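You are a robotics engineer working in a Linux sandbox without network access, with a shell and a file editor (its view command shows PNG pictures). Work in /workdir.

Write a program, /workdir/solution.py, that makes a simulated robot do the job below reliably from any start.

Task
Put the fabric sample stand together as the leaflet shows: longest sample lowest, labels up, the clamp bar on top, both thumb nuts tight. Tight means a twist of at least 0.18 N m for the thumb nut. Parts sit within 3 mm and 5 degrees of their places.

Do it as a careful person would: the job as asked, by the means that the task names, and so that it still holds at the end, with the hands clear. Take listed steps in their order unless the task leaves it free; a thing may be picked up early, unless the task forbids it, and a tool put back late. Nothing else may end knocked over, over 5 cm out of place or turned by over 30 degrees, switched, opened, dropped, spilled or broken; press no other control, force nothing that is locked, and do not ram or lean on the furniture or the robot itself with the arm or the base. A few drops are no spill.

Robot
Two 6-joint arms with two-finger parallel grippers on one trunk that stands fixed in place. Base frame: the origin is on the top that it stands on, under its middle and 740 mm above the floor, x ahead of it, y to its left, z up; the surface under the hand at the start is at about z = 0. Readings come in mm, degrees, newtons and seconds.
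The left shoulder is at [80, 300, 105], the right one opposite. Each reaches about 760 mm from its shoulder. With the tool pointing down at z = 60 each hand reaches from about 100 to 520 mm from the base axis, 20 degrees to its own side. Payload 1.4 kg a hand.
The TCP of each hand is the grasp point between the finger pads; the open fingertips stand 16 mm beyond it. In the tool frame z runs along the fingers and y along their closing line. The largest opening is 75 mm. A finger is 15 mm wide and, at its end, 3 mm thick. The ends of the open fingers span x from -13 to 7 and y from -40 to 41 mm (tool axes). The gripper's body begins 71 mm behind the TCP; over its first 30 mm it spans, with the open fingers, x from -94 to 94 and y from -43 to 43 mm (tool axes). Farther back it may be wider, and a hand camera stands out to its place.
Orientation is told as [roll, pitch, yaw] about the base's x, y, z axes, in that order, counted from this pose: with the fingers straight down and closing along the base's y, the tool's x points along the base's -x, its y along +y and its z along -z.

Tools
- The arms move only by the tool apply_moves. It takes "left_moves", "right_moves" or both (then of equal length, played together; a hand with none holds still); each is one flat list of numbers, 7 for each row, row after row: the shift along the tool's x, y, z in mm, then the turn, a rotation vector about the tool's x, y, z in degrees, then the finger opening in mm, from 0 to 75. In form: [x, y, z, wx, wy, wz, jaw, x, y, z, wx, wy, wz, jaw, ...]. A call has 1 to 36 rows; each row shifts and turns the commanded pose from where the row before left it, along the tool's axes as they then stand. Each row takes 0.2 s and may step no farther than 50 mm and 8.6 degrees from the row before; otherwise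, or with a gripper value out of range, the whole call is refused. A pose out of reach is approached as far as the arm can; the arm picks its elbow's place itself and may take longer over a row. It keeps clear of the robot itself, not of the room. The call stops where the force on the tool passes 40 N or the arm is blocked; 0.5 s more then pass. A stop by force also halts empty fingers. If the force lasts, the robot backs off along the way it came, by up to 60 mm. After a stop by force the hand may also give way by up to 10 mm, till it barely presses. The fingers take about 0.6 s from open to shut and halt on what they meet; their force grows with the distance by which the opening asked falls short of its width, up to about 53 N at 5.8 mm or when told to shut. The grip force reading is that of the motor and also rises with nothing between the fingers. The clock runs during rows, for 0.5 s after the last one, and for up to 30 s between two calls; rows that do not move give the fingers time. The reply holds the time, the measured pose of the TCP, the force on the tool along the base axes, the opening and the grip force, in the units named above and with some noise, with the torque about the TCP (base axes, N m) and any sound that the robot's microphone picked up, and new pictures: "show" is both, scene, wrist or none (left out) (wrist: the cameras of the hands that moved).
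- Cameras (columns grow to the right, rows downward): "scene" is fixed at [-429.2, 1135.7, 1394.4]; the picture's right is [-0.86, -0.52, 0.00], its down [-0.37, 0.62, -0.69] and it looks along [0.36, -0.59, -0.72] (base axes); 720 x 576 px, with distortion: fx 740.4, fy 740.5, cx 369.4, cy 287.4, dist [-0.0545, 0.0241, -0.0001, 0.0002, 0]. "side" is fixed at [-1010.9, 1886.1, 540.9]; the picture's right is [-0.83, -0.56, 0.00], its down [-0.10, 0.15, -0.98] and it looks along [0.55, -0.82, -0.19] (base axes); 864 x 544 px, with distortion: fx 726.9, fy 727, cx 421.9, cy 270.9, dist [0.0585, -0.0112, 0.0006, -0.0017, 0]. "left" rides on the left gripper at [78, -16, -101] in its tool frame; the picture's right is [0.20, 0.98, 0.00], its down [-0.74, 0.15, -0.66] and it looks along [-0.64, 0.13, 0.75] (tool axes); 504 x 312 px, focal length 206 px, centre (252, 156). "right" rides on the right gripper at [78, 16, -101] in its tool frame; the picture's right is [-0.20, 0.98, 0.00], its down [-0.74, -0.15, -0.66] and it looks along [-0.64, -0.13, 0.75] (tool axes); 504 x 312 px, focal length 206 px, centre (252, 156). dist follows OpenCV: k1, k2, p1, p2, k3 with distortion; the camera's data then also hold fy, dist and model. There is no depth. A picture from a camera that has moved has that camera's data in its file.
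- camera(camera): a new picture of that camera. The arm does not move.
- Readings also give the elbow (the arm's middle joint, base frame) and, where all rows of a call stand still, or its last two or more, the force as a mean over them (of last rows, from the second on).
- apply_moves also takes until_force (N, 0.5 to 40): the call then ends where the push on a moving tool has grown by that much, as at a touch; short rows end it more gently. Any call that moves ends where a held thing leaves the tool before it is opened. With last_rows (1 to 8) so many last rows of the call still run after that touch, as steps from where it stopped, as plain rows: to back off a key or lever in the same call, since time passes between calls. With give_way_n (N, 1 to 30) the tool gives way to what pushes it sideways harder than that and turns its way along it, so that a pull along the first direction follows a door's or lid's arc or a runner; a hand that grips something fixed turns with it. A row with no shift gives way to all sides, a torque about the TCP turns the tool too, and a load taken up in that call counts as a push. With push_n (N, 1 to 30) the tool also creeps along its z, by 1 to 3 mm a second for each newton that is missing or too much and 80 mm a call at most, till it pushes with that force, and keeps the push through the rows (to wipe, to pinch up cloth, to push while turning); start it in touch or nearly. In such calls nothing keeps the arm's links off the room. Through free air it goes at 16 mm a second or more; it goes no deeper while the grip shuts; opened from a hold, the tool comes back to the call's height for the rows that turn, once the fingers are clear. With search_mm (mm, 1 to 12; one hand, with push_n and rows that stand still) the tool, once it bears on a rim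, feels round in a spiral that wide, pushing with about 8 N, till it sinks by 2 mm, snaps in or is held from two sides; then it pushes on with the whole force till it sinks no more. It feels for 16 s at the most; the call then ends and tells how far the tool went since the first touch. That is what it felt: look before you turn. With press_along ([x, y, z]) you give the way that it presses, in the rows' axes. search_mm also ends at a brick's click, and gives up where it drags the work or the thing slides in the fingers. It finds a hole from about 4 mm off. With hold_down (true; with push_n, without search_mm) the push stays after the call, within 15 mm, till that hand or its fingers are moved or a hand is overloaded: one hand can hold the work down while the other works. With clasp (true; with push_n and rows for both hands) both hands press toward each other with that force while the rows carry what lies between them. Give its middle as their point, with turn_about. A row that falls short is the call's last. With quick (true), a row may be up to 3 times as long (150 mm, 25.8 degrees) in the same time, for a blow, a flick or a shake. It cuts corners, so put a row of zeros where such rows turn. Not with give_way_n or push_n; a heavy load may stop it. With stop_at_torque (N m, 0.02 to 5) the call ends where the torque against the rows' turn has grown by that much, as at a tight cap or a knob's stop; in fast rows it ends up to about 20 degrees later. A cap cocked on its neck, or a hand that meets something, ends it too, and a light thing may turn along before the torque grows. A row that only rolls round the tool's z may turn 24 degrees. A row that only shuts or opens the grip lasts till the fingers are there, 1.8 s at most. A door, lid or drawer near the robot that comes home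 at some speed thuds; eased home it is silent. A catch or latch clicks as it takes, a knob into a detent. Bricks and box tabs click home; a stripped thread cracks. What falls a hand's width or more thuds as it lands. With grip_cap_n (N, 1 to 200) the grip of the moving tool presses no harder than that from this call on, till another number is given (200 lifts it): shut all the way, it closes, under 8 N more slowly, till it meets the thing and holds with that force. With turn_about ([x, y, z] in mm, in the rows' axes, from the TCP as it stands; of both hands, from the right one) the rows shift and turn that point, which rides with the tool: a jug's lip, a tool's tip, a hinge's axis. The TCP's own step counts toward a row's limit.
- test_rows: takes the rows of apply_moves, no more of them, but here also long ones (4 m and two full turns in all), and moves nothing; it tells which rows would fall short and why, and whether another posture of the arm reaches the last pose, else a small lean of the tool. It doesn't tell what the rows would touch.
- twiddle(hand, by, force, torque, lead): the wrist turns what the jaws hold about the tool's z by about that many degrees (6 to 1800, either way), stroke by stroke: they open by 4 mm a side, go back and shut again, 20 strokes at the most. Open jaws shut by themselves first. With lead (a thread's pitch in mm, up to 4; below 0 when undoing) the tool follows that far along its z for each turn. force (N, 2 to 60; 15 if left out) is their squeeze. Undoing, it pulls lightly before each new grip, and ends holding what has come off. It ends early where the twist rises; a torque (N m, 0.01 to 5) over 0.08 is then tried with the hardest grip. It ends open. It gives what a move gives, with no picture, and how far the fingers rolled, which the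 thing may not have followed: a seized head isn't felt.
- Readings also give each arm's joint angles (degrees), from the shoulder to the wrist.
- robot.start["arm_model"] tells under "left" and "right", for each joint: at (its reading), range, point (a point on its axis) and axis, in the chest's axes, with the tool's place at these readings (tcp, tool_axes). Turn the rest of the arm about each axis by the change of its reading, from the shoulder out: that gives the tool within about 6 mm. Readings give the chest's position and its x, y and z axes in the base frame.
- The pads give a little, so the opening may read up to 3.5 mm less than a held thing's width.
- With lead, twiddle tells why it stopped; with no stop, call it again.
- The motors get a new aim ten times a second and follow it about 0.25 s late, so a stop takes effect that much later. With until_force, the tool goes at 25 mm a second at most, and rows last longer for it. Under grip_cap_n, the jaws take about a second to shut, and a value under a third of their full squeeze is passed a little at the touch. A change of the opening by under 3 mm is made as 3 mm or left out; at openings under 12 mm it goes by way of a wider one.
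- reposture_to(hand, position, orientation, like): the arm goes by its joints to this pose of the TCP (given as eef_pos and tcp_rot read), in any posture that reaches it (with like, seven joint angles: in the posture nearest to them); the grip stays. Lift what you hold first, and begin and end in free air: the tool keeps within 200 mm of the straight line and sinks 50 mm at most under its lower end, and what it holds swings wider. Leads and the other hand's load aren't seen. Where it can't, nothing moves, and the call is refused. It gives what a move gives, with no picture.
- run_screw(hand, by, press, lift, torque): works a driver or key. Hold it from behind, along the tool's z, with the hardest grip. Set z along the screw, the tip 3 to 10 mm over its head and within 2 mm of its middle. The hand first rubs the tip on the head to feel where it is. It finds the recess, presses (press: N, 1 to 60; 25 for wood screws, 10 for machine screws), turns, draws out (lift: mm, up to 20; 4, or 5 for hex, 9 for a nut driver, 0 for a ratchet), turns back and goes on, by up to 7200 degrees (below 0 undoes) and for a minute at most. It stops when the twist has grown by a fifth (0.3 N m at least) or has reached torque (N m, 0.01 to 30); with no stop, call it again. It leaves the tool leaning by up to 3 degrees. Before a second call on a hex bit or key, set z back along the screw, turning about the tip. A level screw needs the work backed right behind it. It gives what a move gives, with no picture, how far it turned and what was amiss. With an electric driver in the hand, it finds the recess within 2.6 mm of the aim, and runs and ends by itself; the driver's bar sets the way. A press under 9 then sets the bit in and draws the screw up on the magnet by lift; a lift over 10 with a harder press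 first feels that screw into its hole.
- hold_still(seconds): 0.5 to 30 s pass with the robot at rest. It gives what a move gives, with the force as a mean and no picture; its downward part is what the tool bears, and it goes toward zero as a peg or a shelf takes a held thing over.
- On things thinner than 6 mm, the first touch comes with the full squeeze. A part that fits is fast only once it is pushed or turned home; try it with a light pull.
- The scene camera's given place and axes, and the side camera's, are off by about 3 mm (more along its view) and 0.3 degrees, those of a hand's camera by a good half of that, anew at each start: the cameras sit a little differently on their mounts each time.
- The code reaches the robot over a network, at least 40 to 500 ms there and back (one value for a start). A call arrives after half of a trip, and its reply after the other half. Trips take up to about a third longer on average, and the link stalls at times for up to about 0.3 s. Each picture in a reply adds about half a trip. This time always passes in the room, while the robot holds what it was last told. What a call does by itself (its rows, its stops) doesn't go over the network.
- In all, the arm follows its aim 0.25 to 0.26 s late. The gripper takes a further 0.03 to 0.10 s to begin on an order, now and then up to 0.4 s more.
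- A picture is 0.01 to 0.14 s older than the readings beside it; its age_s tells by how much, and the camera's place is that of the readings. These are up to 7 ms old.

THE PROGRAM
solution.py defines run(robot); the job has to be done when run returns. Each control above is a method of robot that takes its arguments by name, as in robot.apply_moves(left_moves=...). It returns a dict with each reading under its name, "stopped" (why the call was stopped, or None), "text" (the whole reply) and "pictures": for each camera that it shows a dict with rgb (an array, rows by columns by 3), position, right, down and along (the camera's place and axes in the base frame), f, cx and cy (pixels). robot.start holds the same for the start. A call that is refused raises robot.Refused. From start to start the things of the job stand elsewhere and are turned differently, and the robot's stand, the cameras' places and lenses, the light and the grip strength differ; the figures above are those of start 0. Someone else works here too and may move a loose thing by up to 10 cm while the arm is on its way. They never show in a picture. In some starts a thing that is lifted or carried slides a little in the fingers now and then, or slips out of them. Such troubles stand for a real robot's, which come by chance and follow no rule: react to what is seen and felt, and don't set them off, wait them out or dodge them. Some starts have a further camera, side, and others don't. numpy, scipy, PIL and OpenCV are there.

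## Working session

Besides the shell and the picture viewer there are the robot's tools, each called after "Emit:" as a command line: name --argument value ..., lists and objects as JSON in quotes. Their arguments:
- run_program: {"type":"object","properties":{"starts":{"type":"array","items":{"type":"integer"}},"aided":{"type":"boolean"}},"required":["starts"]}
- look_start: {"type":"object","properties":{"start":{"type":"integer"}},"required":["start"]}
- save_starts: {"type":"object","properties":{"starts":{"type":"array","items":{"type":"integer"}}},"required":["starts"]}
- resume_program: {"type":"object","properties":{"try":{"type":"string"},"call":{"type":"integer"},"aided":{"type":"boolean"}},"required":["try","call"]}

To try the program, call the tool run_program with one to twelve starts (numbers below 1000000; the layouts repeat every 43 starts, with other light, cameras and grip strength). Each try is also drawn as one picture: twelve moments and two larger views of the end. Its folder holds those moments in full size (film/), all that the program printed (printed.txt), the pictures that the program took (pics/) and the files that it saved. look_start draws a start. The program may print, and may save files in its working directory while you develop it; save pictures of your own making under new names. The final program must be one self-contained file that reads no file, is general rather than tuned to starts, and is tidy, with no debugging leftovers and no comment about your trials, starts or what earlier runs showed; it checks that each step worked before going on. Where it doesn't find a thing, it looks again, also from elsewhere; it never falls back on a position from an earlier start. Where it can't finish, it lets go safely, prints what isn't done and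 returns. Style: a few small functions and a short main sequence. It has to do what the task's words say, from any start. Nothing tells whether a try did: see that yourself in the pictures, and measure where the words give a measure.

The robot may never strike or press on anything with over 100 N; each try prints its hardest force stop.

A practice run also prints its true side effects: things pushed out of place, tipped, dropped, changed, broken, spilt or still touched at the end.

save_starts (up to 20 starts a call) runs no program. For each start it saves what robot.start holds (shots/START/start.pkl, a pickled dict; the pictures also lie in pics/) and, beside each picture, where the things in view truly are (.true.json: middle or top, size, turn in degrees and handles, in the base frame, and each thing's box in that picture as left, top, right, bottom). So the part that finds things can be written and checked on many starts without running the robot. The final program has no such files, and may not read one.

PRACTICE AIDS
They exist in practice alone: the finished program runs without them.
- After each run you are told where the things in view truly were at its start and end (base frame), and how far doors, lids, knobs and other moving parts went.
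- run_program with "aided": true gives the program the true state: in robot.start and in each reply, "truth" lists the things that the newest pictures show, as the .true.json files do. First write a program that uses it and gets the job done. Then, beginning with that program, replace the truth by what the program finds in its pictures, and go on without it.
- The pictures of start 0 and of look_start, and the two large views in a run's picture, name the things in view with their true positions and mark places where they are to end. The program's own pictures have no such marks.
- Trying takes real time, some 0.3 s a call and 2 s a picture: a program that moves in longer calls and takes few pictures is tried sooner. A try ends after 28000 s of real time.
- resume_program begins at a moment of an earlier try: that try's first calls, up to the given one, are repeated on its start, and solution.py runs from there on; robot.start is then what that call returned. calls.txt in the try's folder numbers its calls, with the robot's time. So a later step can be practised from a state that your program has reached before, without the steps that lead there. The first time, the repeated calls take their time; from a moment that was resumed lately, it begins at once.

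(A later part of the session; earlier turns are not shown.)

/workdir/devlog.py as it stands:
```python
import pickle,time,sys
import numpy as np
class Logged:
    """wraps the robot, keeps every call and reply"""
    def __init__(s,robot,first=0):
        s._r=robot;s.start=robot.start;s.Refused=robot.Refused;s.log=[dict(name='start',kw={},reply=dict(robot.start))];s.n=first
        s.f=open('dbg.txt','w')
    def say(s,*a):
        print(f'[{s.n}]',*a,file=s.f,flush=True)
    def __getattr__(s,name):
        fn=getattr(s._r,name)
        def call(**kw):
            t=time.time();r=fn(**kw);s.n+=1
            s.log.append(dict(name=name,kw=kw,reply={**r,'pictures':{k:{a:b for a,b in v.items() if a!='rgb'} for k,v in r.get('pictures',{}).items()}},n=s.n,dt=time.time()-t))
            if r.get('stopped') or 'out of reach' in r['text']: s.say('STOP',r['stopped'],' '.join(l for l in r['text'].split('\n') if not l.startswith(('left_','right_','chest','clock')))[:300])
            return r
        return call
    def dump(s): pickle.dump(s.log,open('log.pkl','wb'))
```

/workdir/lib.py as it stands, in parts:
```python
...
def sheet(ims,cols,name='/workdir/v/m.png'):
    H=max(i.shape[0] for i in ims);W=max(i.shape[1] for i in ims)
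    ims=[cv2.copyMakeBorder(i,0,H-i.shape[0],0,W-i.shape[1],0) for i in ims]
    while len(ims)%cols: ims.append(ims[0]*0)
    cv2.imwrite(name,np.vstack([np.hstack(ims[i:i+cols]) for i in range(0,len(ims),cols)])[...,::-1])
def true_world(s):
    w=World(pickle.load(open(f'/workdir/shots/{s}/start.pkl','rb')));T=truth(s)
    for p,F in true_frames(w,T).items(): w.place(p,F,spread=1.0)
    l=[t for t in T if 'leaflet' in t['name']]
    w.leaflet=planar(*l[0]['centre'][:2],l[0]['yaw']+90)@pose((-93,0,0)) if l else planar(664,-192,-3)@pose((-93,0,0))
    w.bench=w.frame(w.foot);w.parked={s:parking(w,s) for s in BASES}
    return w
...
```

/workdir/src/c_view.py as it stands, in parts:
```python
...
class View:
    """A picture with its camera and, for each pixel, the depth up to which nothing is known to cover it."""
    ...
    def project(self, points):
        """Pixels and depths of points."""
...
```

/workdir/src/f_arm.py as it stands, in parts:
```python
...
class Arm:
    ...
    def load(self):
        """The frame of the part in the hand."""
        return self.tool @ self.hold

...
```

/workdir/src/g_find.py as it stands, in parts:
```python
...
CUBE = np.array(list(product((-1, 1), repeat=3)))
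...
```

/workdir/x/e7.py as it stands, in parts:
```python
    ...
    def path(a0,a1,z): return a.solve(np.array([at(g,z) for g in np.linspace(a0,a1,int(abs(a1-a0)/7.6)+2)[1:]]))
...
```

```bash
cd /workdir && cat src/g_*.py src/i_*.py
```

```text
# ---------------------------------------------------------------- finding things

CELL = 3.0
CELLS = np.stack(np.meshgrid(np.arange(-150, 1000, CELL), np.arange(-850, 850, CELL), [0], indexing="ij"), -1)[:, :, 0]
CUBE = np.array(list(product((-1, 1), repeat=3)))


def hide_robot(world, view):
    """Mask the arms, the pole and the leaflet."""
    view.cover_balls(POLE_BALLS)
    for side, base in BASES.items():
        view.cover(CUBE * [40, 104, 4] + [*base, 4])
        if side != view.name:
            joints = world.postures[side]
            upper_arm = np.linspace([*base, 40, 52], [*arm_points(side, joints)[1], 42], 10)
            view.cover_balls(np.r_[upper_arm, arm_balls(side, joints, WHOLE_HAND)])
    if world.leaflet is not None:
        frame, half, _ = box(*board(world.leaflet))
        view.cover(apply(frame, CUBE * half))


def top_view(world, view, height):
    """The view seen from above, in parts of the table's colour, and where that is known."""
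    points = CELLS + UP * height
    rays = view.camera[:3, 3] - points
    known = view.shows(points) & (rays[..., 2] > 0.3 * norm(rays, axis=-1))
    if world.bench is not None:
        known &= (np.abs(apply(inv(world.bench), points)[..., :2]) < np.array(TABLE_SIZE) / 2 - 10).all(-1)
    else:
        known &= (points[..., 0] > 100) & (norm(points[..., :2] - [250, 0], axis=-1) < 450)
    colours = view.sample(view.project(points)[0])**(1 / GAMMA)
    return colours / table_colour(colours, known), known


def table_colour(colours, known):
    """The colour that the bare table has around each cell."""
    small, known = colours[::4, ::4], known[::4, ::4]
    if known.sum() < 30:
        return 1.0
    bright = small[known].sum(1) > np.percentile(small[known].sum(1), 30)
    table = np.median(small[known][bright], axis=0)
    for tolerance in (0.12, 0.06, 0.04):
        bare = known * np.exp(-(norm(tint(small**GAMMA) - tint(table**GAMMA), axis=-1) / tolerance)**4)
        weight = cv2.GaussianBlur(bare, (0, 0), 7)[..., None]
        table = (cv2.GaussianBlur(small * bare[..., None], (0, 0), 7) + 0.01 * table) / (weight + 0.01)
    return cv2.resize(table, colours.shape[1::-1]) + 1e-3


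def likeness(part, colours):
    """From 1 for the part's own colour down to 0."""
    own = tint(np.array(part.colour)**GAMMA)
    scale = 0.05 + (0.35 if part.kind == "nut" else 0.16) * norm(own)
    return 1 / (1 + (norm((tint(colours**GAMMA) - own) * [0.7, 1, 1], axis=-1) / scale)**4)


def candidates(world, view, part, blockers):
    """Frames where the view has a patch of the part's colour and shape, the best first."""
    colours, known = top_view(world, view, 8.5 if part.kind == "nut" else part.size[2])
    like = (likeness(part, cv2.GaussianBlur(colours, (0, 0), 0.8)) - 0.5) * known
    cells = 2 * np.argwhere(cv2.blur(like, (5, 5))[::2, ::2] > (0.0 if part.kind != "nut" else 0.01))
    cells = cells[cv2.blur(like, (31, 31))[tuple(cells.T)] != 0]
    for size, frame in blockers:
        cells = cells[(np.abs(apply(inv(frame), CELLS[tuple(cells.T)])[:, :2]) > np.array(size[:2]) / 2 + 5).any(1)]
    rim, normals = part.outline(step=16)
    yaws = np.arange(-88, 90, 4) if part.kind != "nut" else np.zeros(1)
    scores = np.zeros((len(yaws), len(cells)), np.float32)
    for score, yaw in zip(scores, yaws):
        for sign, points in ((1, rim - 6 * normals), (-1, rim + 7 * normals)):
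            steps = np.int32((apply(planar(0, 0, yaw), points)[:, :2] / CELL).round()) @ [like.shape[1], 1]
            score += sign * like.take(cells @ [like.shape[1], 1] + steps[:, None], mode="wrap").mean(0)
    best, places = scores.max(0), CELLS[tuple(cells.T)]
    for _ in range(4):
        if len(best) and best.max() > {"foot": 0.4, "nut": 0.6}.get(part.kind, 0.27):
            index = best.argmax()
            yield planar(*places[index, :2], yaws[scores[:, index].argmax()])
            best[norm(places - places[index], axis=1) < 30] = 0


def find(world, view, part, rivals):
    """The frame at which the view shows the part, or None."""
    stack = world.on("stand") if part is world.foot else []
    for frame in candidates(world, view, part, rivals):
        blockers = rivals + [(other.size, frame @ planar(*world.state[other.slot], other.base)) for other in stack]
        frame = fit_frame(view, part, frame, frame, FIND_ERROR, (6, 4, 3), blockers, holes=False)
        if part.kind != "nut":
            turns = (0, 180) if part.kind == "sample" else (0,)
            frames = frame @ np.array([planar(along, 0, turn) for along, turn in product(np.arange(-60, 61, 1.5), turns)])
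            scores = agreement(view, part, frames, blockers).reshape(-1, len(turns))
            frame = frames[cv2.blur(scores, (1, 3)).argmax()]
        frame = fit_frame(view, part, frame, frame, FIND_ERROR, (4, 3, 2, 2), blockers)
        count, share = support(view, part, frame, blockers)
        if share > 0.5 and count > 0.5 * len(part.outline()[0]):
            needed = 0.5 if part.kind == "foot" or part.faint else 1.6
            if part.kind == "nut" or agreement(view, part, frame[None], blockers) > needed:
                return frame
    return None


def locate(world, view, part, confirmed):
    """Search the view for the part and put it on the map; return whether that worked."""
    if part.where == "stand":
        return False
    rivals = world.on("table") if part.kind == "nut" else confirmed
    rivals = [other for other in rivals + world.on("stand") if part is not world.foot or other.where != "stand"]
    frame = find(world, view, part, [(other.size, world.frame(other)) for other in rivals if other is not part])
    if frame is None:
        return False
    before = world.state.copy(), world.covariance.copy(), part.where, part.base
    world.sight(view, part, frame)
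    if world.confirm(view, [part]):
        return True
    world.state, world.covariance, part.where, part.base = before
    world.aim_view(view)
    return False


def observe(world, view):
    """Bring the map up to date with the view; return the parts that it shows."""
    hide_robot(world, view)
    confirmed = []
    for part in world.in_view(view):
        if part.kind != "nut" and world.doubt(view, part) > 5 and locate(world, view, part, confirmed):
            confirmed.append(part)
    sure = [part for part in world.in_view(view)
            if part not in confirmed and world.doubt(view, part) < (4 if part.kind == "nut" else 12)]
    confirmed += world.confirm(view, sure)
    for part in world.in_view(view) + world.on("lost"):
        if part not in confirmed and locate(world, view, part, confirmed):
            confirmed.append(part)
    return confirmed


def leaflet_scores(views, frames):
    """For frames of the leaflet's lower edge: how clearly the views show a bright board there."""
    width, height = LEAFLET_SIZE
    rim, normals = Part("board", "board", (width, height, 0), None).outline(step=30)
    upright = pose(turn=rot((0, LEAFLET_TILT, 0)) @ [[0, 0, 1], [1, 0, 0], [0, 1, 0]]) @ pose((0, height / 2, 0))
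    points, scores = apply(frames @ upright, np.r_[rim - 5 * normals, rim + 5 * normals]), 0
    for view in views:
        inside, outside = np.split(view.sample(view.project(points)[0]).sum(-1) + 0.01, 2, axis=1)
        seen = np.logical_and(*np.split(view.shows(points), 2, axis=1))
        scores += (np.clip(np.log(inside / outside) / 0.3, -0.5, 1) * seen).sum(1)
    return scores


def find_leaflet(world, views):
    """The frame of the lower edge of the leaflet, which stands behind the foot, or None."""
    best = world.bench @ pose((210, 0, 0))
    for steps, counts in (((8, 8, 3), (5, 16, 5)), ((2, 2, 0.7), (4, 4, 4))):
        grid = product(*(step * np.arange(-count, count + 1) for step, count in zip(steps, counts)))
        frames = best @ np.array([planar(*entry) for entry in grid])
        scores = leaflet_scores(views, frames)
        best = frames[scores.argmax()]
    return best if scores.max() > 45 else None
# ---------------------------------------------------------------- the job

NEAR_LOOKOUTS = [(25, 200, 15), (0, 190, 10), (55, 230, 12)]
FAR_LOOKOUTS = [(90, 190, 10), (-25, 200, 15), (-60, 190, 10), (-5, 300, 15), (35, 320, 20), (75, 300, 15),
                (-40, 320, 20), (0, 400, 28)]


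class Job:
    """The two arms at work on one stand."""

    def __init__(self, robot):
        self.robot, self.world = robot, World(robot.start)
        self.arms = {side: Arm(robot, self.world, side) for side in BASES}
        self.arm = None

    def use(self, side):
        if self.arm is not self.arms[side]:
            self.arm = self.arms[side]
            self.arm.sync()
        return self.arm

    def park(self, side):
        if norm(self.arms[side].joints - self.world.parked[side]) > 8:
            self.use(side).travel(self.world.parked[side])

    def call(self, side):
        """The arm on this side, with the other one out of its way."""
        self.park(OTHER[side])
        return self.use(side)

    def overview(self):
        view = self.world.view("scene", self.robot.camera(camera="scene")["pictures"]["scene"])
        observe(self.world, view)
        return view

    def look_from(self, side, joints):
        arm = self.call(side)
        arm.jaw = 75.0
        arm.travel(joints)
        view = arm.look()
        observe(self.world, view)
        return [view, self.overview()]

    def survey(self):
        """Find the foot, and by it the walls and the leaflet, without reaching out."""
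        world, views = self.world, [self.overview()]
        for side in BASES:
            self.park(side)
        views.append(self.overview())
        for entry in NEAR_LOOKOUTS:
            for side in BASES:
                views += self.look_from(side, lookout(side, *entry))
            if world.foot.where == "table":
                world.bench = world.frame(world.foot)
                world.leaflet = find_leaflet(world, views)
                if world.leaflet is not None:
                    break
        else:
            raise Trouble("the foot or the leaflet is nowhere to be seen")
        for part, view in product(world.on("table"), views):
            if crosses_box(view.camera[:3, 3], world.frame(part)[None, :3, 3], *board(world.leaflet)):
                part.where = "lost"
        world.parked = {side: parking(world, side) for side in BASES}
        self.overview()

    def search(self, parts):
        """Look from one place after another, near where they were last seen first, till these parts are found."""
        world = self.world
        places = [(side, lookout(side, *entry)) for entry in NEAR_LOOKOUTS + FAR_LOOKOUTS for side in BASES]
        places = [(side, joints) for side, joints in places
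                  if clearance(arm_balls(side, joints, hand_balls(75)), obstacles(world, side)) > 15]
        while places and (lost := [part for part in parts if part.where == "lost"]):
            misses = [norm(forward(*place)[:2, 3] - world.frame(lost[0])[:2, 3]) for place in places]
            self.attempt(self.look_from, *places.pop(np.argmin(misses)))

    def attempt(self, step, *arguments):
        """Try a step; if it goes wrong, get the hand free and empty. Return what the step returns, or None."""
        try:
            return step(*arguments)
        except (Trouble, self.robot.Refused) as trouble:
            print(trouble)
        for _ in range(3):
            with suppress(Trouble, self.robot.Refused):
                return recover(self.arm)
        raise Trouble(f"the {self.arm.side} arm can't get free")

    def advance(self, part):
        """Mount the part, or bring it to where it can be mounted from."""
        plan = plan_for(self.world, part)
        if plan is None:
            part.where = "lost"
            raise Trouble(f"neither arm can get at the {part.name}")
        arm = self.call(plan.side)
        if plan.action == "drag":
            return drag(arm, part, plan.grasp, plan.target)
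        take(arm, part, plan.grasp)
        (mount if plan.action == "mount" else lay)(arm, plan.target)

    def fasten(self, nut):
        centre = self.world.frame(nut)[:3, 3]
        side = min(BASES, key=lambda side: strain(stroke_path(self.arms[side], centre)).max() + (side != self.arm.side))
        tighten(self.call(side), nut)

    def assemble(self, part):
        """Go on till the part is on the stand, and a nut tight."""
        foot = self.world.foot
        for _ in range(10):
            self.search([foot, part])
            if "lost" not in (foot.where, part.where):
                self.attempt(self.fasten if part.where == "stand" else self.advance, part)
            if part.done:
                return
        raise Trouble(f"the {part.name} can't be fitted")


def lookout(side, swing, reach, lean):
    """Joints that hold the hand's camera over the table; swing counts toward the other arm."""
    yaw = swing if side == "right" else -swing
    return inverse(side, tool_pose([*BASES[side], 190] + reach * unit(yaw), yaw, lean))


def run(robot):
    job = Job(robot)
    parts = job.world.parts[1:]
    try:
        job.survey()
        job.search(parts)
        for part in parts:
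            job.assemble(part)
        print("The stand is put together and both thumb nuts are tight.")
    except (Trouble, robot.Refused) as trouble:
        print(f"Not finished: {trouble}. Still to be fitted:", ", ".join(part.name for part in parts if not part.done))
    with suppress(Trouble):
        job.attempt(job.park, job.arm.side)
```

```bash
cd /workdir && cat src/h_*.py; cat x/dev.py; cat build.py
```

```text
# ---------------------------------------------------------------- skills

STROKE, TIGHT = 45.0, 0.35


def fingertips(tool):
    """The level frame between the fingertips, with y along their closing line."""
    return pose(apply(tool, [FINGERTIP * UP])[0], rot((0, 0, heading(tool[:3, 1]) - 90)))


def borne_out(view, part, frame, slack):
    """Whether the view has a part in the hand at frame: its holes, or a nut's rims, within slack."""
    if part.kind == "nut":
        return (np.abs(match_edges(view, part, frame, [], 3)[2]) < slack + 0.5).sum() > 8
    holes = [norm(found - expected) for expected, found in match_holes(view, part, frame, [])]
    return bool(holes) and max(holes) < slack and support(view, part, frame, [])[1] > 0.45


def held_frame(view, part, expected, spread):
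    """Where the view has the part that should be in the hand about there, or None."""
    tips = fingertips(view.tool)
    for scale, radii in ((1, (4, 3, 2, 2)), (3, (16, 12, 8, 5, 3, 2, 2))):
        frame = fit_frame(view, part, expected, tips, scale * spread, radii)
        if borne_out(view, part, frame, 1.5):
            return frame
    return None


def see(arm):
    """Look from the hand, check what it holds, and return the parts that show on the table."""
    view, part = arm.look(), arm.part
    if part:
        frame = view.tool @ arm.hold
        if not borne_out(view, part, frame, 0.7):
            frame = held_frame(view, part, frame, SLIP_ERROR)
        if frame is None:
            raise Trouble(f"the {part.name} doesn't show in the hand as it should")
        arm.hold = inv(view.tool) @ frame
        rim, normals = part.outline()
        view.cover(apply(frame, np.r_[rim + normals, rim + normals + UP * part.size[2]]))
    return observe(arm.world, view)


def approach(arm, part, grasp):
    """Bring the hand over its place on the part, by sight, and return that place."""
    world = arm.world
    for height in (90, 32):
        expected = world.frame(part) @ grasp
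        arm.travel(arm.above(expected, height))
        seen = part in see(arm)
        if part.where != "table" or norm(twist_between(expected, world.frame(part) @ grasp)) > 15:
            raise Trouble(f"the {part.name} has been moved")
    if not seen:
        part.where = "lost"
        raise Trouble(f"the {part.name} isn't where it was")
    target = world.frame(part) @ grasp
    for _ in range(3):
        arm.hover(raised(target, part.size[2] + 7))
        if norm(twist_between(target, arm.tool)[:2]) < 2.5:
            break
    return target


def take(arm, part, grasp):
    """Grip the part with the fingertips on the table, and lift it."""
    arm.jaw = opening(part)
    part.tried += (arm.world.frame(part) @ grasp,)
    target = approach(arm, part, grasp)
    arm.line(raised(target, 2 if part.kind == "nut" else -3), spacing=5)
    if arm.tool[2, 3] > target[2, 3] + part.size[2] * 0.4 + 3.3:
        raise Trouble(f"the fingers didn't get down beside the {part.name}")
    arm.grip(0)
    view = arm.look()
    tips, lying = fingertips(view.tool), arm.world.frame(part)
    aside = tips[:3, 1] * (tips[:3, 1] @ (target - view.tool)[:3, 3])
    frame = held_frame(view, part, pose(-aside) @ lying, GRIP_ERROR)
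    if frame is None or not arm.grips(part):
        raise Trouble(f"the fingers didn't close on the {part.name} as they should")
    arm.part, arm.hold, part.where, part.tried = part, inv(view.tool) @ frame, "hand", ()
    arm.rise(40)


def let_go(arm, frame, where, spread):
    arm.grip(opening(arm.part) + 2)
    arm.world.place(arm.part, frame, where, spread)
    arm.part = None


def lay(arm, spot):
    """Put the part in the hand down on the table."""
    arm.travel(arm.above(spot @ inv(arm.hold), 40))
    with suppress(Trouble):
        see(arm)
    arm.line(raised(spot, 12) @ inv(arm.hold))
    arm.line(raised(spot, -6) @ inv(arm.hold), spacing=5)
    let_go(arm, arm.load, "table", 4.0)
    arm.rise(40)


def drag(arm, part, grasp, spot):
    """Press the shut fingers on the part and draw it toward the spot."""
    arm.jaw = 0.0
    start = approach(arm, part, grasp)
    end = spot @ inv(arm.world.frame(part)) @ start
    arm.move([arm.above(start, 0) + SHOULDER * 1.0], step=5)
    arm.move(arm.solve(np.array([nudged(start, twist_between(start, end) * share) for share in np.linspace(0, 1, 9)]))
             + SHOULDER * 1.0, step=10)
    arm.world.place(part, arm.tool @ inv(grasp), spread=25.0)
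    arm.rise(40)


def line_up(arm, seat):
    """Measure the stand and the part in the hand from beside the posts; return the part's frame on their tops."""
    world = arm.world
    on_top, choice = raised(seat, POSTS[0, 2] - seat[2, 3]), np.arange(6) // 2 / 4
    for _ in range(4):
        foot = world.frame(world.foot)
        stations = np.array([foot @ pose((-back, aside, 16)) @ on_top @ inv(arm.hold)
                             for back, aside in product((0, 25, 50), (-105, 105))])
        best = np.argmin(choice + rate(arm.side, stations, 0, obstacles(world, arm.side), rise=0))
        arm.travel(arm.solve(stations[best]))
        if not any(part is world.foot or part.where == "stand" for part in see(arm)):
            choice[best % 2::2] += 1
            choice[best] += 5
        elif norm(twist_between(foot, world.frame(world.foot))) < 10:
            return world.frame(world.foot) @ on_top
    world.foot.where = "lost"
    raise Trouble("the foot isn't where it was")


def offset(arm, top):
    """How far the holes of the part in the hand are from the tops of the posts."""
    anchor = np.zeros((1, 3)) if arm.part.kind == "nut" else arm.part.holes * [1, 1, 0]
    return (apply(arm.load, anchor) - apply(top, anchor)).mean(0)


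def tap(arm, top, aim):
    """Let the part down on the posts at this offset; return where it met them and how low it got."""
    for _ in range(4):
        arm.hover(pose((*aim, 10)) @ top @ inv(arm.hold))
        over = offset(arm, top)
        if norm(over[:2] - aim) < 1.3 and abs(twist_between(top, arm.load)[5]) < 0.7:
            break
    arm.dip(over[2] + 11)
    return np.r_[over[:2], offset(arm, top)[2]]


def thread(arm, top, doubt, taps):
    """Tap the part where its holes most likely lie over the posts till it sinks; return its frame at their tops."""
    steps = np.arange(-7, 7.1, 0.25)
    grid = np.stack(np.meshgrid(steps, steps), -1)
    chance = np.exp(-0.5 * (grid**2).sum(-1) / doubt**2)
    rim = tap(arm, top, 6 * arm.tool[:2, 1])[2]
    for _ in range(taps):
        best = np.unravel_index(cv2.GaussianBlur(chance, (0, 0), 2).argmax(), chance.shape)
        *spot, height = tap(arm, top, grid[best])
        if height < rim - 3.5:
            return pose((*offset(arm, top)[:2], rim)) @ top
        chance *= 1 - 0.85 * np.exp(-(norm(grid - spot, axis=-1) / 0.9)**4)
        rim += (height - rim) / 4
    return None


def lower(arm, top, depth):
    """Let the part down the posts; where it catches below their threads, lift it a little and try beside."""
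    for trial in range(12):
        aside = 0.65 * np.sqrt(trial) * unit(137 * trial)
        beside = nudged(top, np.r_[aside, 0, 0, (trial + 1) % 3 * 0.5 - 0.5]) @ inv(arm.hold)
        if trial:
            arm.line(raised(beside, -5))
        arm.line(raised(beside, -23), spacing=6)
        if offset(arm, top)[2] < -16:
            arm.line(raised(beside, -depth - 3), spacing=6)
            break
    if offset(arm, top)[2] > 5.5 - depth:
        raise Trouble(f"the {arm.part.name} sticks on the posts")


def mount(arm, seat):
    """Thread the part in the hand onto the posts and let it down to its seat."""
    world, part, depth = arm.world, arm.part, POSTS[0, 2] - seat[2, 3]
    for doubt, taps in ((1.3, 10), (2.2, 20), (3.5, 30)):
        top = line_up(arm, seat)
        arm.line(raised(top, 20) @ inv(arm.hold))
        top = thread(arm, top, doubt, taps)
        if top is not None:
            break
        arm.rise(25)
    else:
        raise Trouble(f"the {part.name} didn't go onto the posts")
    if part.kind != "nut":
        lower(arm, top, depth)
    let_go(arm, world.frame(world.foot) @ seat, "stand", 1.0)
    arm.line(raised(arm.tool, depth + 15))


def stroke_path(arm, centre):
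    """Joints that turn the hand clockwise about a nut, with the lean that is easiest."""
    ahead, options = heading(centre[:2] - BASES[arm.side]), []
    for lean in (12, 16, 20, 24, 28, 32):
        tools = [planar(*centre[:2], ahead + angle, centre[2]) @ tool_pose((lean / 12, 0, 0), 0, lean) @ TIP
                 for angle in np.linspace(STROKE, -STROKE, 13)]
        options.append(arm.solve(np.array(tools)))
    return min(options, key=lambda joints: strain(joints).max() + norm(joints[0, 4]) / 40)


def tighten(arm, nut):
    """Turn the nut down stroke by stroke till it resists; its twist is read four times in each stroke."""
    arm.jaw = 44.0
    arm.travel(lifted(arm.side, stroke_path(arm, arm.world.frame(nut)[:3, 3])[0], 35))
    see(arm)
    for stroke in range(45):
        centre = arm.world.frame(nut)[:3, 3] + 5 * UP
        path = stroke_path(arm, centre)
        arm.move(path[::-1] if stroke else path[:1])
        arm.grip(0)
        if not arm.grips(nut):
            nut.where = "lost"
            raise Trouble(f"the {nut.name} isn't on its post")
        for quarter in np.split(stroke_path(arm, centre - 3 * UP)[1:], 4):
            arm.move(quarter, rest=0)
            nut.tight = arm.sensed("moment")[2] > TIGHT
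            if nut.tight:
                arm.grip(44)
                return arm.rise(30)
        arm.grip(44)
        nut.base = max(nut.base - 0.25, POSTS[0, 2] - 12)
    raise Trouble(f"the {nut.name} doesn't get tight")


def recover(arm):
    """Get the hand into free air, and lay down what it still holds."""
    world, part = arm.world, arm.part
    if part and arm.sensed("width") < part.size[1] - 8:
        world.place(part, arm.load, "lost")
        arm.part = part = None
    if part is None and arm.jaw == 0:
        arm.grip(min(arm.sensed("width") + 18, 75))
    arm.rise(np.clip(CRUISE - arm.tool[2, 3], 5, 40 if part is None else 100))
    arm.sync()
    if part:
        spots = free_spots(world, part)
        cost = rate(arm.side, spots @ inv(arm.hold), opening(part), obstacles(world, arm.side))
        lay(arm, spots[np.argmin(cost + norm(spots[:, :2, 3] - arm.load[:2, 3], axis=1) / 300)])
# development hooks: logging around the skills
import sys;sys.path.insert(0,'/workdir')
import lib,pickle,time,traceback
from devlog import Logged
np.set_printoptions(precision=1,suppress=True,linewidth=200)
R=None;T0=time.time();JOB=[]
def true_of(part):
    for e in R.log[::-1][:3]:
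        if 'truth' in e['reply']:
            return [(t['centre'],t['yaw'],t['tilt']) for t in e['reply']['truth'] if t['size'][1]==part.size[0] or part.kind=='nut' and 'nut' in t['name']]
    return ''
def hook(name,after=None,before=None,owner=None):
    f=getattr(owner,name) if owner else globals()[name]
    def g(*a,**k):
        if before: before(*a,**k)
        r=f(*a,**k)
        if after: after(r,*a,**k)
        return r
    setattr(owner,name,g) if owner else globals().__setitem__(name,g)
def xyz(F): return np.r_[F[:3,3],heading(F[:3,0])]
LAST={}
def seen(r,w,v):
    it=[(p,w.frame(p)) for p in w.on('table','stand')]+([LAST.pop('held')] if 'held' in LAST else [])
    cv2.imwrite(f'd{R.n:04d}.jpg',lib.draw(v,it,1 if v.name=='scene' else 2,True)[...,::-1])
    t=twist_between(LAST['cam'],v.camera)
    R.say('  obs',v.name,f'dcam {norm(t[:3]):.1f} {norm(t[3:]):.1f}',' '.join(p.name[:4]+('' if p in r else '?') for p in w.parts if p in r or p in w.in_view(v)),'| lost',' '.join(p.name[:4] for p in w.on('lost')))
hook('observe',seen,lambda w,v:(LAST.update(cam=v.camera),lib.dump_view(w,v,f'o{R.n:04d}.pkl')))
_fit=fit_frame
def fit_frame(*a,**k):
    LAST['fit']=r=_fit(*a,**k);return r
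def held(r,v,p,h,sp):
    F=LAST['fit'];LAST['held']=(p,F)
    R.say('  held' if r is not None else '  HELD-BAD','d',(np.kron(np.eye(2),fingertips(v.tool)[:3,:3].T)@twist_between(h,F)),np.round(support(v,p,F,[]),2),'holes',len(match_holes(v,p,F,[])),'tip',apply(inv(F)@v.tool,[[0,0,16]])[0],'load',xyz(F),true_of(p))
    if r is None: cv2.imwrite(f'd{R.n:04d}.jpg',lib.draw(v,[LAST.pop('held')],2,True)[...,::-1])
hook('held_frame',held,lambda v,p,h,sp:lib.dump_view(JOB[0].world,v,f'h{R.n:04d}.pkl',part=JOB[0].world.parts.index(p),expected=h))
hook('place',None,lambda w,p,F,where='table',spread=15.:spread==60 and p.where!='lost' and R.say('  REPLACE',p.name,twist_between(w.frame(p),F)[[0,1,5]]),owner=World)
hook('plan_for',lambda r,w,p:R.say(f'PLAN t={time.time()-T0:.0f}',p.name,xyz(w.frame(p)),r and (r.action,r.side,round(float(r.cost),1),xyz(r.grasp@inv(TIP)),round(np.degrees(np.arccos(-r.grasp[2,2]))),xyz(r.target))))
hook('tap',lambda r,a,top,aim:R.say('  tap',np.array(aim),r,'hov z',round(LAST['hz'],1),'rot',twist_between(top,a.load)[3:],'F',a.sensed('ft_force')))
hook('thread',lambda r,a,top,*k:R.say(' threaded',a.side,a.part.name,r if r is None else (r-top)[:3,3],'q',a.joints,'load',xyz(a.load),true_of(a.part)))
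hook('approach',lambda r,a,p,g:R.say(' over',twist_between(r,a.tool),xyz(a.world.frame(p)),true_of(p)))
hook('grip',lambda r,a,j,**k:j or R.say('  grip',a.sensed('width'),a.sensed('finger_force'),'tip',apply(a.tool,[[0,0,16]])[0],'F',a.sensed('ft_force'),'M',a.sensed('moment')),lambda a,j,**k:j and R.say('  open M',a.sensed('moment'),a.sensed('ft_force'),a.sensed('width')),owner=Arm)
hook('let_go',None,lambda a,F,*k:R.say(' let go',xyz(a.load),xyz(F),true_of(a.part)))
hook('find_leaflet',lambda r,w,v:R.say('LEAFLET',r is not None and xyz(r),'foot',xyz(w.bench)))
hook('dip',None,lambda a,d:LAST.update(hz=d-11),owner=Arm)
hook('__init__',lambda r,j,rb:JOB.append(j),owner=Job)
LIMIT=2700
def keep(j,*a):
    if time.time()-T0>LIMIT or R.troubles>14: raise RuntimeError('dev limit')
    w=j.world;pickle.dump(dict(n=R.n,world={k:v for k,v in vars(w).items() if k not in('parts','foot')},parts=[vars(p) for p in w.parts],arm=j.arm and j.arm.side,
      arms={s:{**{k:v for k,v in vars(a).items() if k not in('robot','world','part','reply')},'part':a.part and w.parts.index(a.part)} for s,a in j.arms.items()}),open(f'ck{R.n:04d}.pkl','wb'))
hook('attempt',None,keep,owner=Job)
_init=Trouble.__init__
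def _t(s,*a): _init(s,*a);R.troubles+=1;R.say('TROUBLE',*a)
Trouble.__init__=_t
def restore(j,f):
    d=pickle.load(open(f,'rb'));w=j.world;vars(w).update(d['world'])
    for p,v in zip(w.parts,d['parts']): vars(p).update({k:x for k,x in v.items() if k not in('size','colour')})
    for s,v in d['arms'].items(): vars(j.arms[s]).update(v);j.arms[s].part=v['part'] and w.parts[v['part']]
    j.arm=d['arm'] and j.arms[d['arm']];R.n=d['n']
main=run
def run(robot):
    global R
    R=Logged(robot);R.troubles=0
    try: main(R)
    except Exception: R.say(traceback.format_exc());print(traceback.format_exc()[-600:])
    finally:
        R.say(f'END t={time.time()-T0:.0f} clock',R.log[-1]['reply'].get('clock'),[(s,JOB[0].world.state[JOB[0].world.slots[s]][:6]) for s in BASES]);R.dump()
import sys,glob
# build.py [extra files...]: joins src/[a-z]_*.py (+ extras) into solution.py
fs=sorted(glob.glob('/workdir/src/[a-y]_*.py'))+sys.argv[1:]
txt='\n\n'.join(open(f).read().rstrip('\n')+'\n' for f in fs)
open('/workdir/solution.py','w').write(txt)
```

```bash
cd /workdir && cat t/base2.py; cat x/probe.py; cat t/pl.py; cat t/ed.py; cat lib.py | head -120
```

```text
import sys;sys.path.insert(0,'/workdir/t')
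from base import *
from scipy.optimize import minimize
np.set_printoptions(precision=0)
S=[(T,own) for own in(1,0) for T in B[own]];nb=len(S);S+=[(T,own) for own in(1,0) for T in OK[own]]
fix=np.array([placed(pose((*-BASES['left' if o else 'right'],0))@T,hand_balls(68)) for T,o in S])
Q=np.array([inverse('left',T) if o else post['right'] for T,o in S])
sw=np.array([placed(planar(0,0,-q[0]),f) for q,f in zip(Q,fix)])
up=np.array([placed(inv(pose((20,0,105),rot((0,q[1],0)))),f) for q,f in zip(Q,sw)])
def bx(p,c,h,r):
    b=np.abs(p[...,:3]-c)-np.abs(h);return norm(np.maximum(b,0),axis=-1)+np.minimum(b.max(-1),0)-p[...,3]-r
def G(x): return np.array([bx(fix,[0,0,0],x[0:3],x[3]),bx(sw,[x[4],0,x[5]],x[6:9],x[9]),bx(up,[0,0,100],[x[10],x[11],100],x[12])])
def loss(x):
    g=G(x).min((0,2));return np.abs(g[:nb]).mean()+np.maximum(g[:nb],0).mean()+np.maximum(-g[nb:],0).mean()*.2
best=min((minimize(loss,np.array([20,80,10,30,15,100,20,20,20,25,10,10,25.])+np.random.default_rng(k).normal(0,6,13),method='Powell') for k in range(4)),key=lambda r:r.fun)
x=best.x;g=G(x);print(x,best.fun,np.percentile(g.min((0,2))[:nb],[0,5,25,50,75,95,100]),np.bincount(g.min(2).argmin(0)))
gg=g.min(0)
for i in np.argsort(-gg.min(1)[:nb])[:8]: print(S[i][1],Q[i],gg[i].min().round(),gg[i].argmin(),fix[i,gg[i].argmin()])
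T=forward('left',[-86.6,-21.,133.9,66.5,-1.1,-36.9]);f=placed(pose((-60,-300,0))@T,hand_balls(68))[None];fix=f;sw=placed(planar(0,0,86.6),f[0])[None];up=placed(inv(pose((20,0,105),rot((0,-21,0)))),sw[0])[None]
print(G(x).min(2).ravel(),G(x).argmin(2).ravel())
def main(robot):
    job=Job(robot);w=job.world;rng=np.random.default_rng(1);out=[];side='left'
    job.use('right').travel(FOLDED-SWING*40);job.use('left').travel(FOLDED+SHOULDER*15-np.eye(6)[2]*20)
    cur=job.arm.command
    for base,count in ((BASES['left'],330),(BASES['right'],120)):
        n=0
        while n<count:
            own=base[1]>0
            ang=rng.uniform(-120,120) if own else rng.uniform(10,110);z=rng.choice([16,16,16,50,100]);T=tool_pose((*(base+rng.uniform(60,100)*unit(ang)[:2]),z),rng.uniform(-180,180),rng.choice([-20,-10,0,8,15,24,33]))
            P=[pose((170-10*k)*unit(ang))@T for k in range(18)];P=[p for p in P if np.isfinite(strain(inverse(side,p))) and norm(p[:2,3])>150]
            if len(P)<10 or norm(P[0][:2,3]-base)<220: continue
            n+=1;H=raised(P[0],60)
            P=[cur,*forward(side,np.linspace(inverse(side,cur),inverse(side,H),4)[1:]),*P]
            rows=[]
            for a,b in zip(P,P[1:]):
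                c=inv(a)@b;rows+=[*c[:3,3],*rotvec(c[:3,:3]),68]
            try: t=robot._r.test_rows(**{side+'_moves':rows})['text']
            except robot.Refused as e: t='REFUSED '+str(e)
            out.append((own,np.array(P),t))
    pickle.dump((out,w.postures),open('probe.pkl','wb'))
import sys;sys.path.insert(0,'/workdir')
from lib import *
for s in map(int,sys.argv[1:]) if sys.argv[1:] else range(43):
    w=true_world(s);out=[];t0=time.time()
    for p in w.parts[1:]:
        o=''
        for k in range(4):
            pl=plan_for(w,p)
            if pl is None: o+='NONE'+str(np.int32(w.state[p.slot]).tolist());break
            o+=f'{pl.side[0]}{pl.cost:.1f}'+dict(mount='',lay='>',drag='~')[pl.action]
            if pl.action=='mount': break
            w.place(p,pl.target)
        w.place(p,w.frame(w.foot)@seats(w,p)[0],'stand');out.append(p.name[:2]+':'+o)
    print(s,int(w.state[w.foot.slot][1]),' '.join(out),round(time.time()-t0),flush=True)
def sub(f,a,b):
    f=name(f);s=open(f).read();assert s.count(a)==1,(f,a,s.count(a));open(f,'w').write(s.replace(a,b))
def between(f,a,b,new):
    f=name(f);s=open(f).read();i=s.index(a);j=s.index(b,i) if b else len(s);open(f,'w').write(s[:i]+new+s[j:])
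def name(f):
    import glob
    return f if '/' in f else glob.glob(f'/workdir/src/{f}_*.py')[0]
import glob,pickle,json,os,time
for _f in sorted(glob.glob('/workdir/src/[a-y]_*.py')): exec(compile(open(_f).read(),_f,'exec'))
np.set_printoptions(precision=2,suppress=True,linewidth=170)
def truth(s):
    T={}
    for f in sorted(glob.glob(f'/workdir/shots/{s%43}/pics/*.true.json')):
        for th in json.load(open(f))['things']: T[(th['name'],tuple(th['centre']))]=th
    return list(T.values())
def true_frames(world,things):
    out={};nuts=[p for p in world.parts if p.kind=='nut']
    for t in things:
        if t['name']=='thumb nut': p=nuts.pop(0)
        elif t['name'] in('fabric sample','clamp bar','sample stand foot'): p=[p for p in world.parts if p.size[0]==t['size'][1]][0]
        else: continue
        out[p]=planar(*t['centre'][:2],t['yaw']+90)
    return out
def draw(view,items,k=2,mask=False):
    im=cv2.resize(view.picture['rgb'],None,fx=k,fy=k,interpolation=cv2.INTER_CUBIC)
    if mask:
        cs,_=cv2.findContours(cv2.resize(np.uint8(view.free>9e3),None,fx=k,fy=k),cv2.RETR_LIST,cv2.CHAIN_APPROX_NONE);cv2.drawContours(im,cs,-1,(255,0,255))
    for p,F in items:
        P=p.outline()[0]+[0,0,p.size[2]]
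        if p.kind=='foot': P=np.r_[P,POSTS]
        elif p.kind!='nut': P=np.r_[P,p.holes]
        else: P=np.r_[P,p.outline()[0]]
        uv,z=view.project(apply(F,P))
        for u in uv[z>20]:
            if abs(u).max()<3000: cv2.circle(im,tuple(np.int32((u*k+(k-1)/2)*16)),int(14),(0,255,0),-1,cv2.LINE_AA,4)
    return im
def sheet(ims,cols,name='/workdir/v/m.png'):
    H=max(i.shape[0] for i in ims);W=max(i.shape[1] for i in ims)
    ims=[cv2.copyMakeBorder(i,0,H-i.shape[0],0,W-i.shape[1],0) for i in ims]
    while len(ims)%cols: ims.append(ims[0]*0)
    cv2.imwrite(name,np.vstack([np.hstack(ims[i:i+cols]) for i in range(0,len(ims),cols)])[...,::-1])
def true_world(s):
    w=World(pickle.load(open(f'/workdir/shots/{s}/start.pkl','rb')));T=truth(s)
    for p,F in true_frames(w,T).items(): w.place(p,F,spread=1.0)
    l=[t for t in T if 'leaflet' in t['name']]
    w.leaflet=planar(*l[0]['centre'][:2],l[0]['yaw']+90)@pose((-93,0,0)) if l else planar(664,-192,-3)@pose((-93,0,0))
    w.bench=w.frame(w.foot);w.parked={s:parking(w,s) for s in BASES}
    return w
SURVEYS=sorted(glob.glob('/workdir/runs/024_start*'))
def replay(d,w=None):
    """yields (world, name, picture, opening, slack) for each picture of a logged run, keeping world.postures"""
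    L=pickle.load(open(d+'/log.pkl','rb'))
    width={s:75. for s in BASES}
    for e in L:
        r=e['reply']
        for s in BASES:
            if s+'_eef_pos' in r: w.postures[s]=inverse(s,read_pose(r,s));width[s]=r[s+'_width']
        if e['name']=='start': yield 'scene',r['pictures']['scene'],0,0
        if e['name']=='camera':
            n=e['kw']['camera'];yield n,r['pictures'][n],width.get(n,0),e.get('slack',0)
def world_for(d,true=True):
    s=int(d.split('start')[-1]);w=World(pickle.load(open(d+'/log.pkl','rb'))[0]['reply']);tw=true_world(s%43)
    if true:
        for p,q in zip(w.parts,tw.parts): w.place(p,tw.frame(q),spread=1.0)
        w.bench,w.leaflet=tw.bench,tw.leaflet
    return w,tw
def dump_world(w): return dict(world={k:v for k,v in vars(w).items() if k not in('parts','foot')},parts=[dict(vars(p)) for p in w.parts])
def load_world(d):
    w=World(pickle.load(open('/workdir/shots/0/start.pkl','rb')));vars(w).update(d['world'])
    for p,v in zip(w.parts,d['parts']): vars(p).update({k:x for k,x in v.items() if k not in('size','colour')})
    return w
def dump_view(w,v,f,**extra):
    pic={**v.picture,'rgb':cv2.imencode('.png',v.picture['rgb'])[1]}
    pickle.dump(dict(dump_world(w),view={**{k:x for k,x in vars(v).items() if k not in('image','picture','free')},'picture':pic,'free':cv2.imencode('.png',np.uint16(np.clip(v.free,0,1e4)))[1]},extra=extra),open(f,'wb'))
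def load_view(f):
    d=pickle.load(open(f,'rb'));w=load_world(d);x=d['view'];x['picture']['rgb']=cv2.imdecode(x['picture']['rgb'],-1);x['free']=cv2.imdecode(x['free'],-1);x['free']=np.float32(x['free'])*(1e4 if x['free'].dtype==np.uint8 else 1)
    v=View(x['name'],x['picture']);vars(v).update(x);return w,v,d['extra']
```

```bash
cd /workdir && cat t/lostfoot.py t/lf2.py; cat devlog.py; ls runs | tail -40
```

```text
import sys;sys.path.insert(0,'/workdir')
from lib import *
for d,n0 in (('221',445),('233',158),('249',200)):
    o=[]
    for f in [f for f in sorted(glob.glob(f'runs/029_start{d}/o*.pkl')) if int(f[-8:-4])>n0][:24]:
        w,v,_=load_view(f);F=w.frame(w.foot);hide_robot(w,v);vis=v.shows(apply(F,w.foot.outline()[0])).mean()
        ok=locate(w,v,w.foot,[]);o.append(f'{v.name[0]}{vis:.1f}'+(f':{norm(twist_between(F,w.frame(w.foot))):.0f}' if ok else ':-'))
    print(d,*o)
import sys;sys.path.insert(0,'/workdir')
from lib import *
ims=[]
for f in ('221/o0450','221/o0452','233/o0166','249/o0206'):
    import os
    f='runs/029_start'+f+'.pkl'
    if not os.path.exists(f): continue
    w,v,_=load_view(f);F=w.frame(w.foot);hide_robot(w,v);p=w.foot
    B=w.blockers(p);print([twist_between(F,c)[[0,1,5]] for c in candidates(w,v,p,[])],support(v,p,F,B),len(p.outline()[0]),agreement(v,p,F[None],B),find(w,v,p,[]) is not None)
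import pickle,time,sys
import numpy as np
class Logged:
    """wraps the robot, keeps every call and reply"""
    def __init__(s,robot,first=0):
        s._r=robot;s.start=robot.start;s.Refused=robot.Refused;s.log=[dict(name='start',kw={},reply=dict(robot.start))];s.n=first
        s.f=open('dbg.txt','w')
    def say(s,*a):
        print(f'[{s.n}]',*a,file=s.f,flush=True)
    def __getattr__(s,name):
        fn=getattr(s._r,name)
        def call(**kw):
            t=time.time();r=fn(**kw);s.n+=1
            s.log.append(dict(name=name,kw=kw,reply={**r,'pictures':{k:{a:b for a,b in v.items() if a!='rgb'} for k,v in r.get('pictures',{}).items()}},n=s.n,dt=time.time()-t))
            if r.get('stopped') or 'out of reach' in r['text']: s.say('STOP',r['stopped'],' '.join(l for l in r['text'].split('\n') if not l.startswith(('left_','right_','chest','clock')))[:300])
            return r
        return call
    def dump(s): pickle.dump(s.log,open('log.pkl','wb'))
024_start134
024_start138
024_start141
024_start143
024_start147
024_start148
024_start151
024_start157
024_start158
024_start163
024_start166
024_start169
025_start0
025_start177
025_start184
025_start190
026_start0
026_start177
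027_start0
027_start141
027_start143
027_start147
027_start151
027_start163
027_start184
027_start190
028_start163
029_start216
029_start217
029_start218
029_start219
029_start221
029_start222
029_start223
029_start225
029_start233
029_start237
029_start249
029_start255
030_start216
```

```bash
cd /workdir && cat > t/crop.py <<'E'
import sys;sys.path.insert(0,'/workdir')
from lib import *
st=pickle.load(open('shots/0/start.pkl','rb'));w=true_world(0);ims=[]
for n in ('scene','side'):
    v=View(n,st['pictures'][n]);u=v.project(np.array([[60,300,90.]]))[0][0].astype(int);h=70 if n=='scene' else 55
    k=10 if n=='scene' else 12
    im=cv2.resize(v.picture['rgb'][u[1]-h:u[1]+h,u[0]-h:u[0]+h],None,fx=k*.5,fy=k*.5,interpolation=cv2.INTER_CUBIC)
    for P in (CUBE*[46,113,25]+[60,300,25],CUBE*[25,14,26]+[105,300,100]):
        for p in v.project(P*1.)[0]: cv2.circle(im,tuple(np.int32((p-u+h+.5)*k*.5)),3,(255,0,0),-1)
    ims.append(im)
sheet(ims,2)
E
python3 t/crop.py
```

```text
(no output)
```

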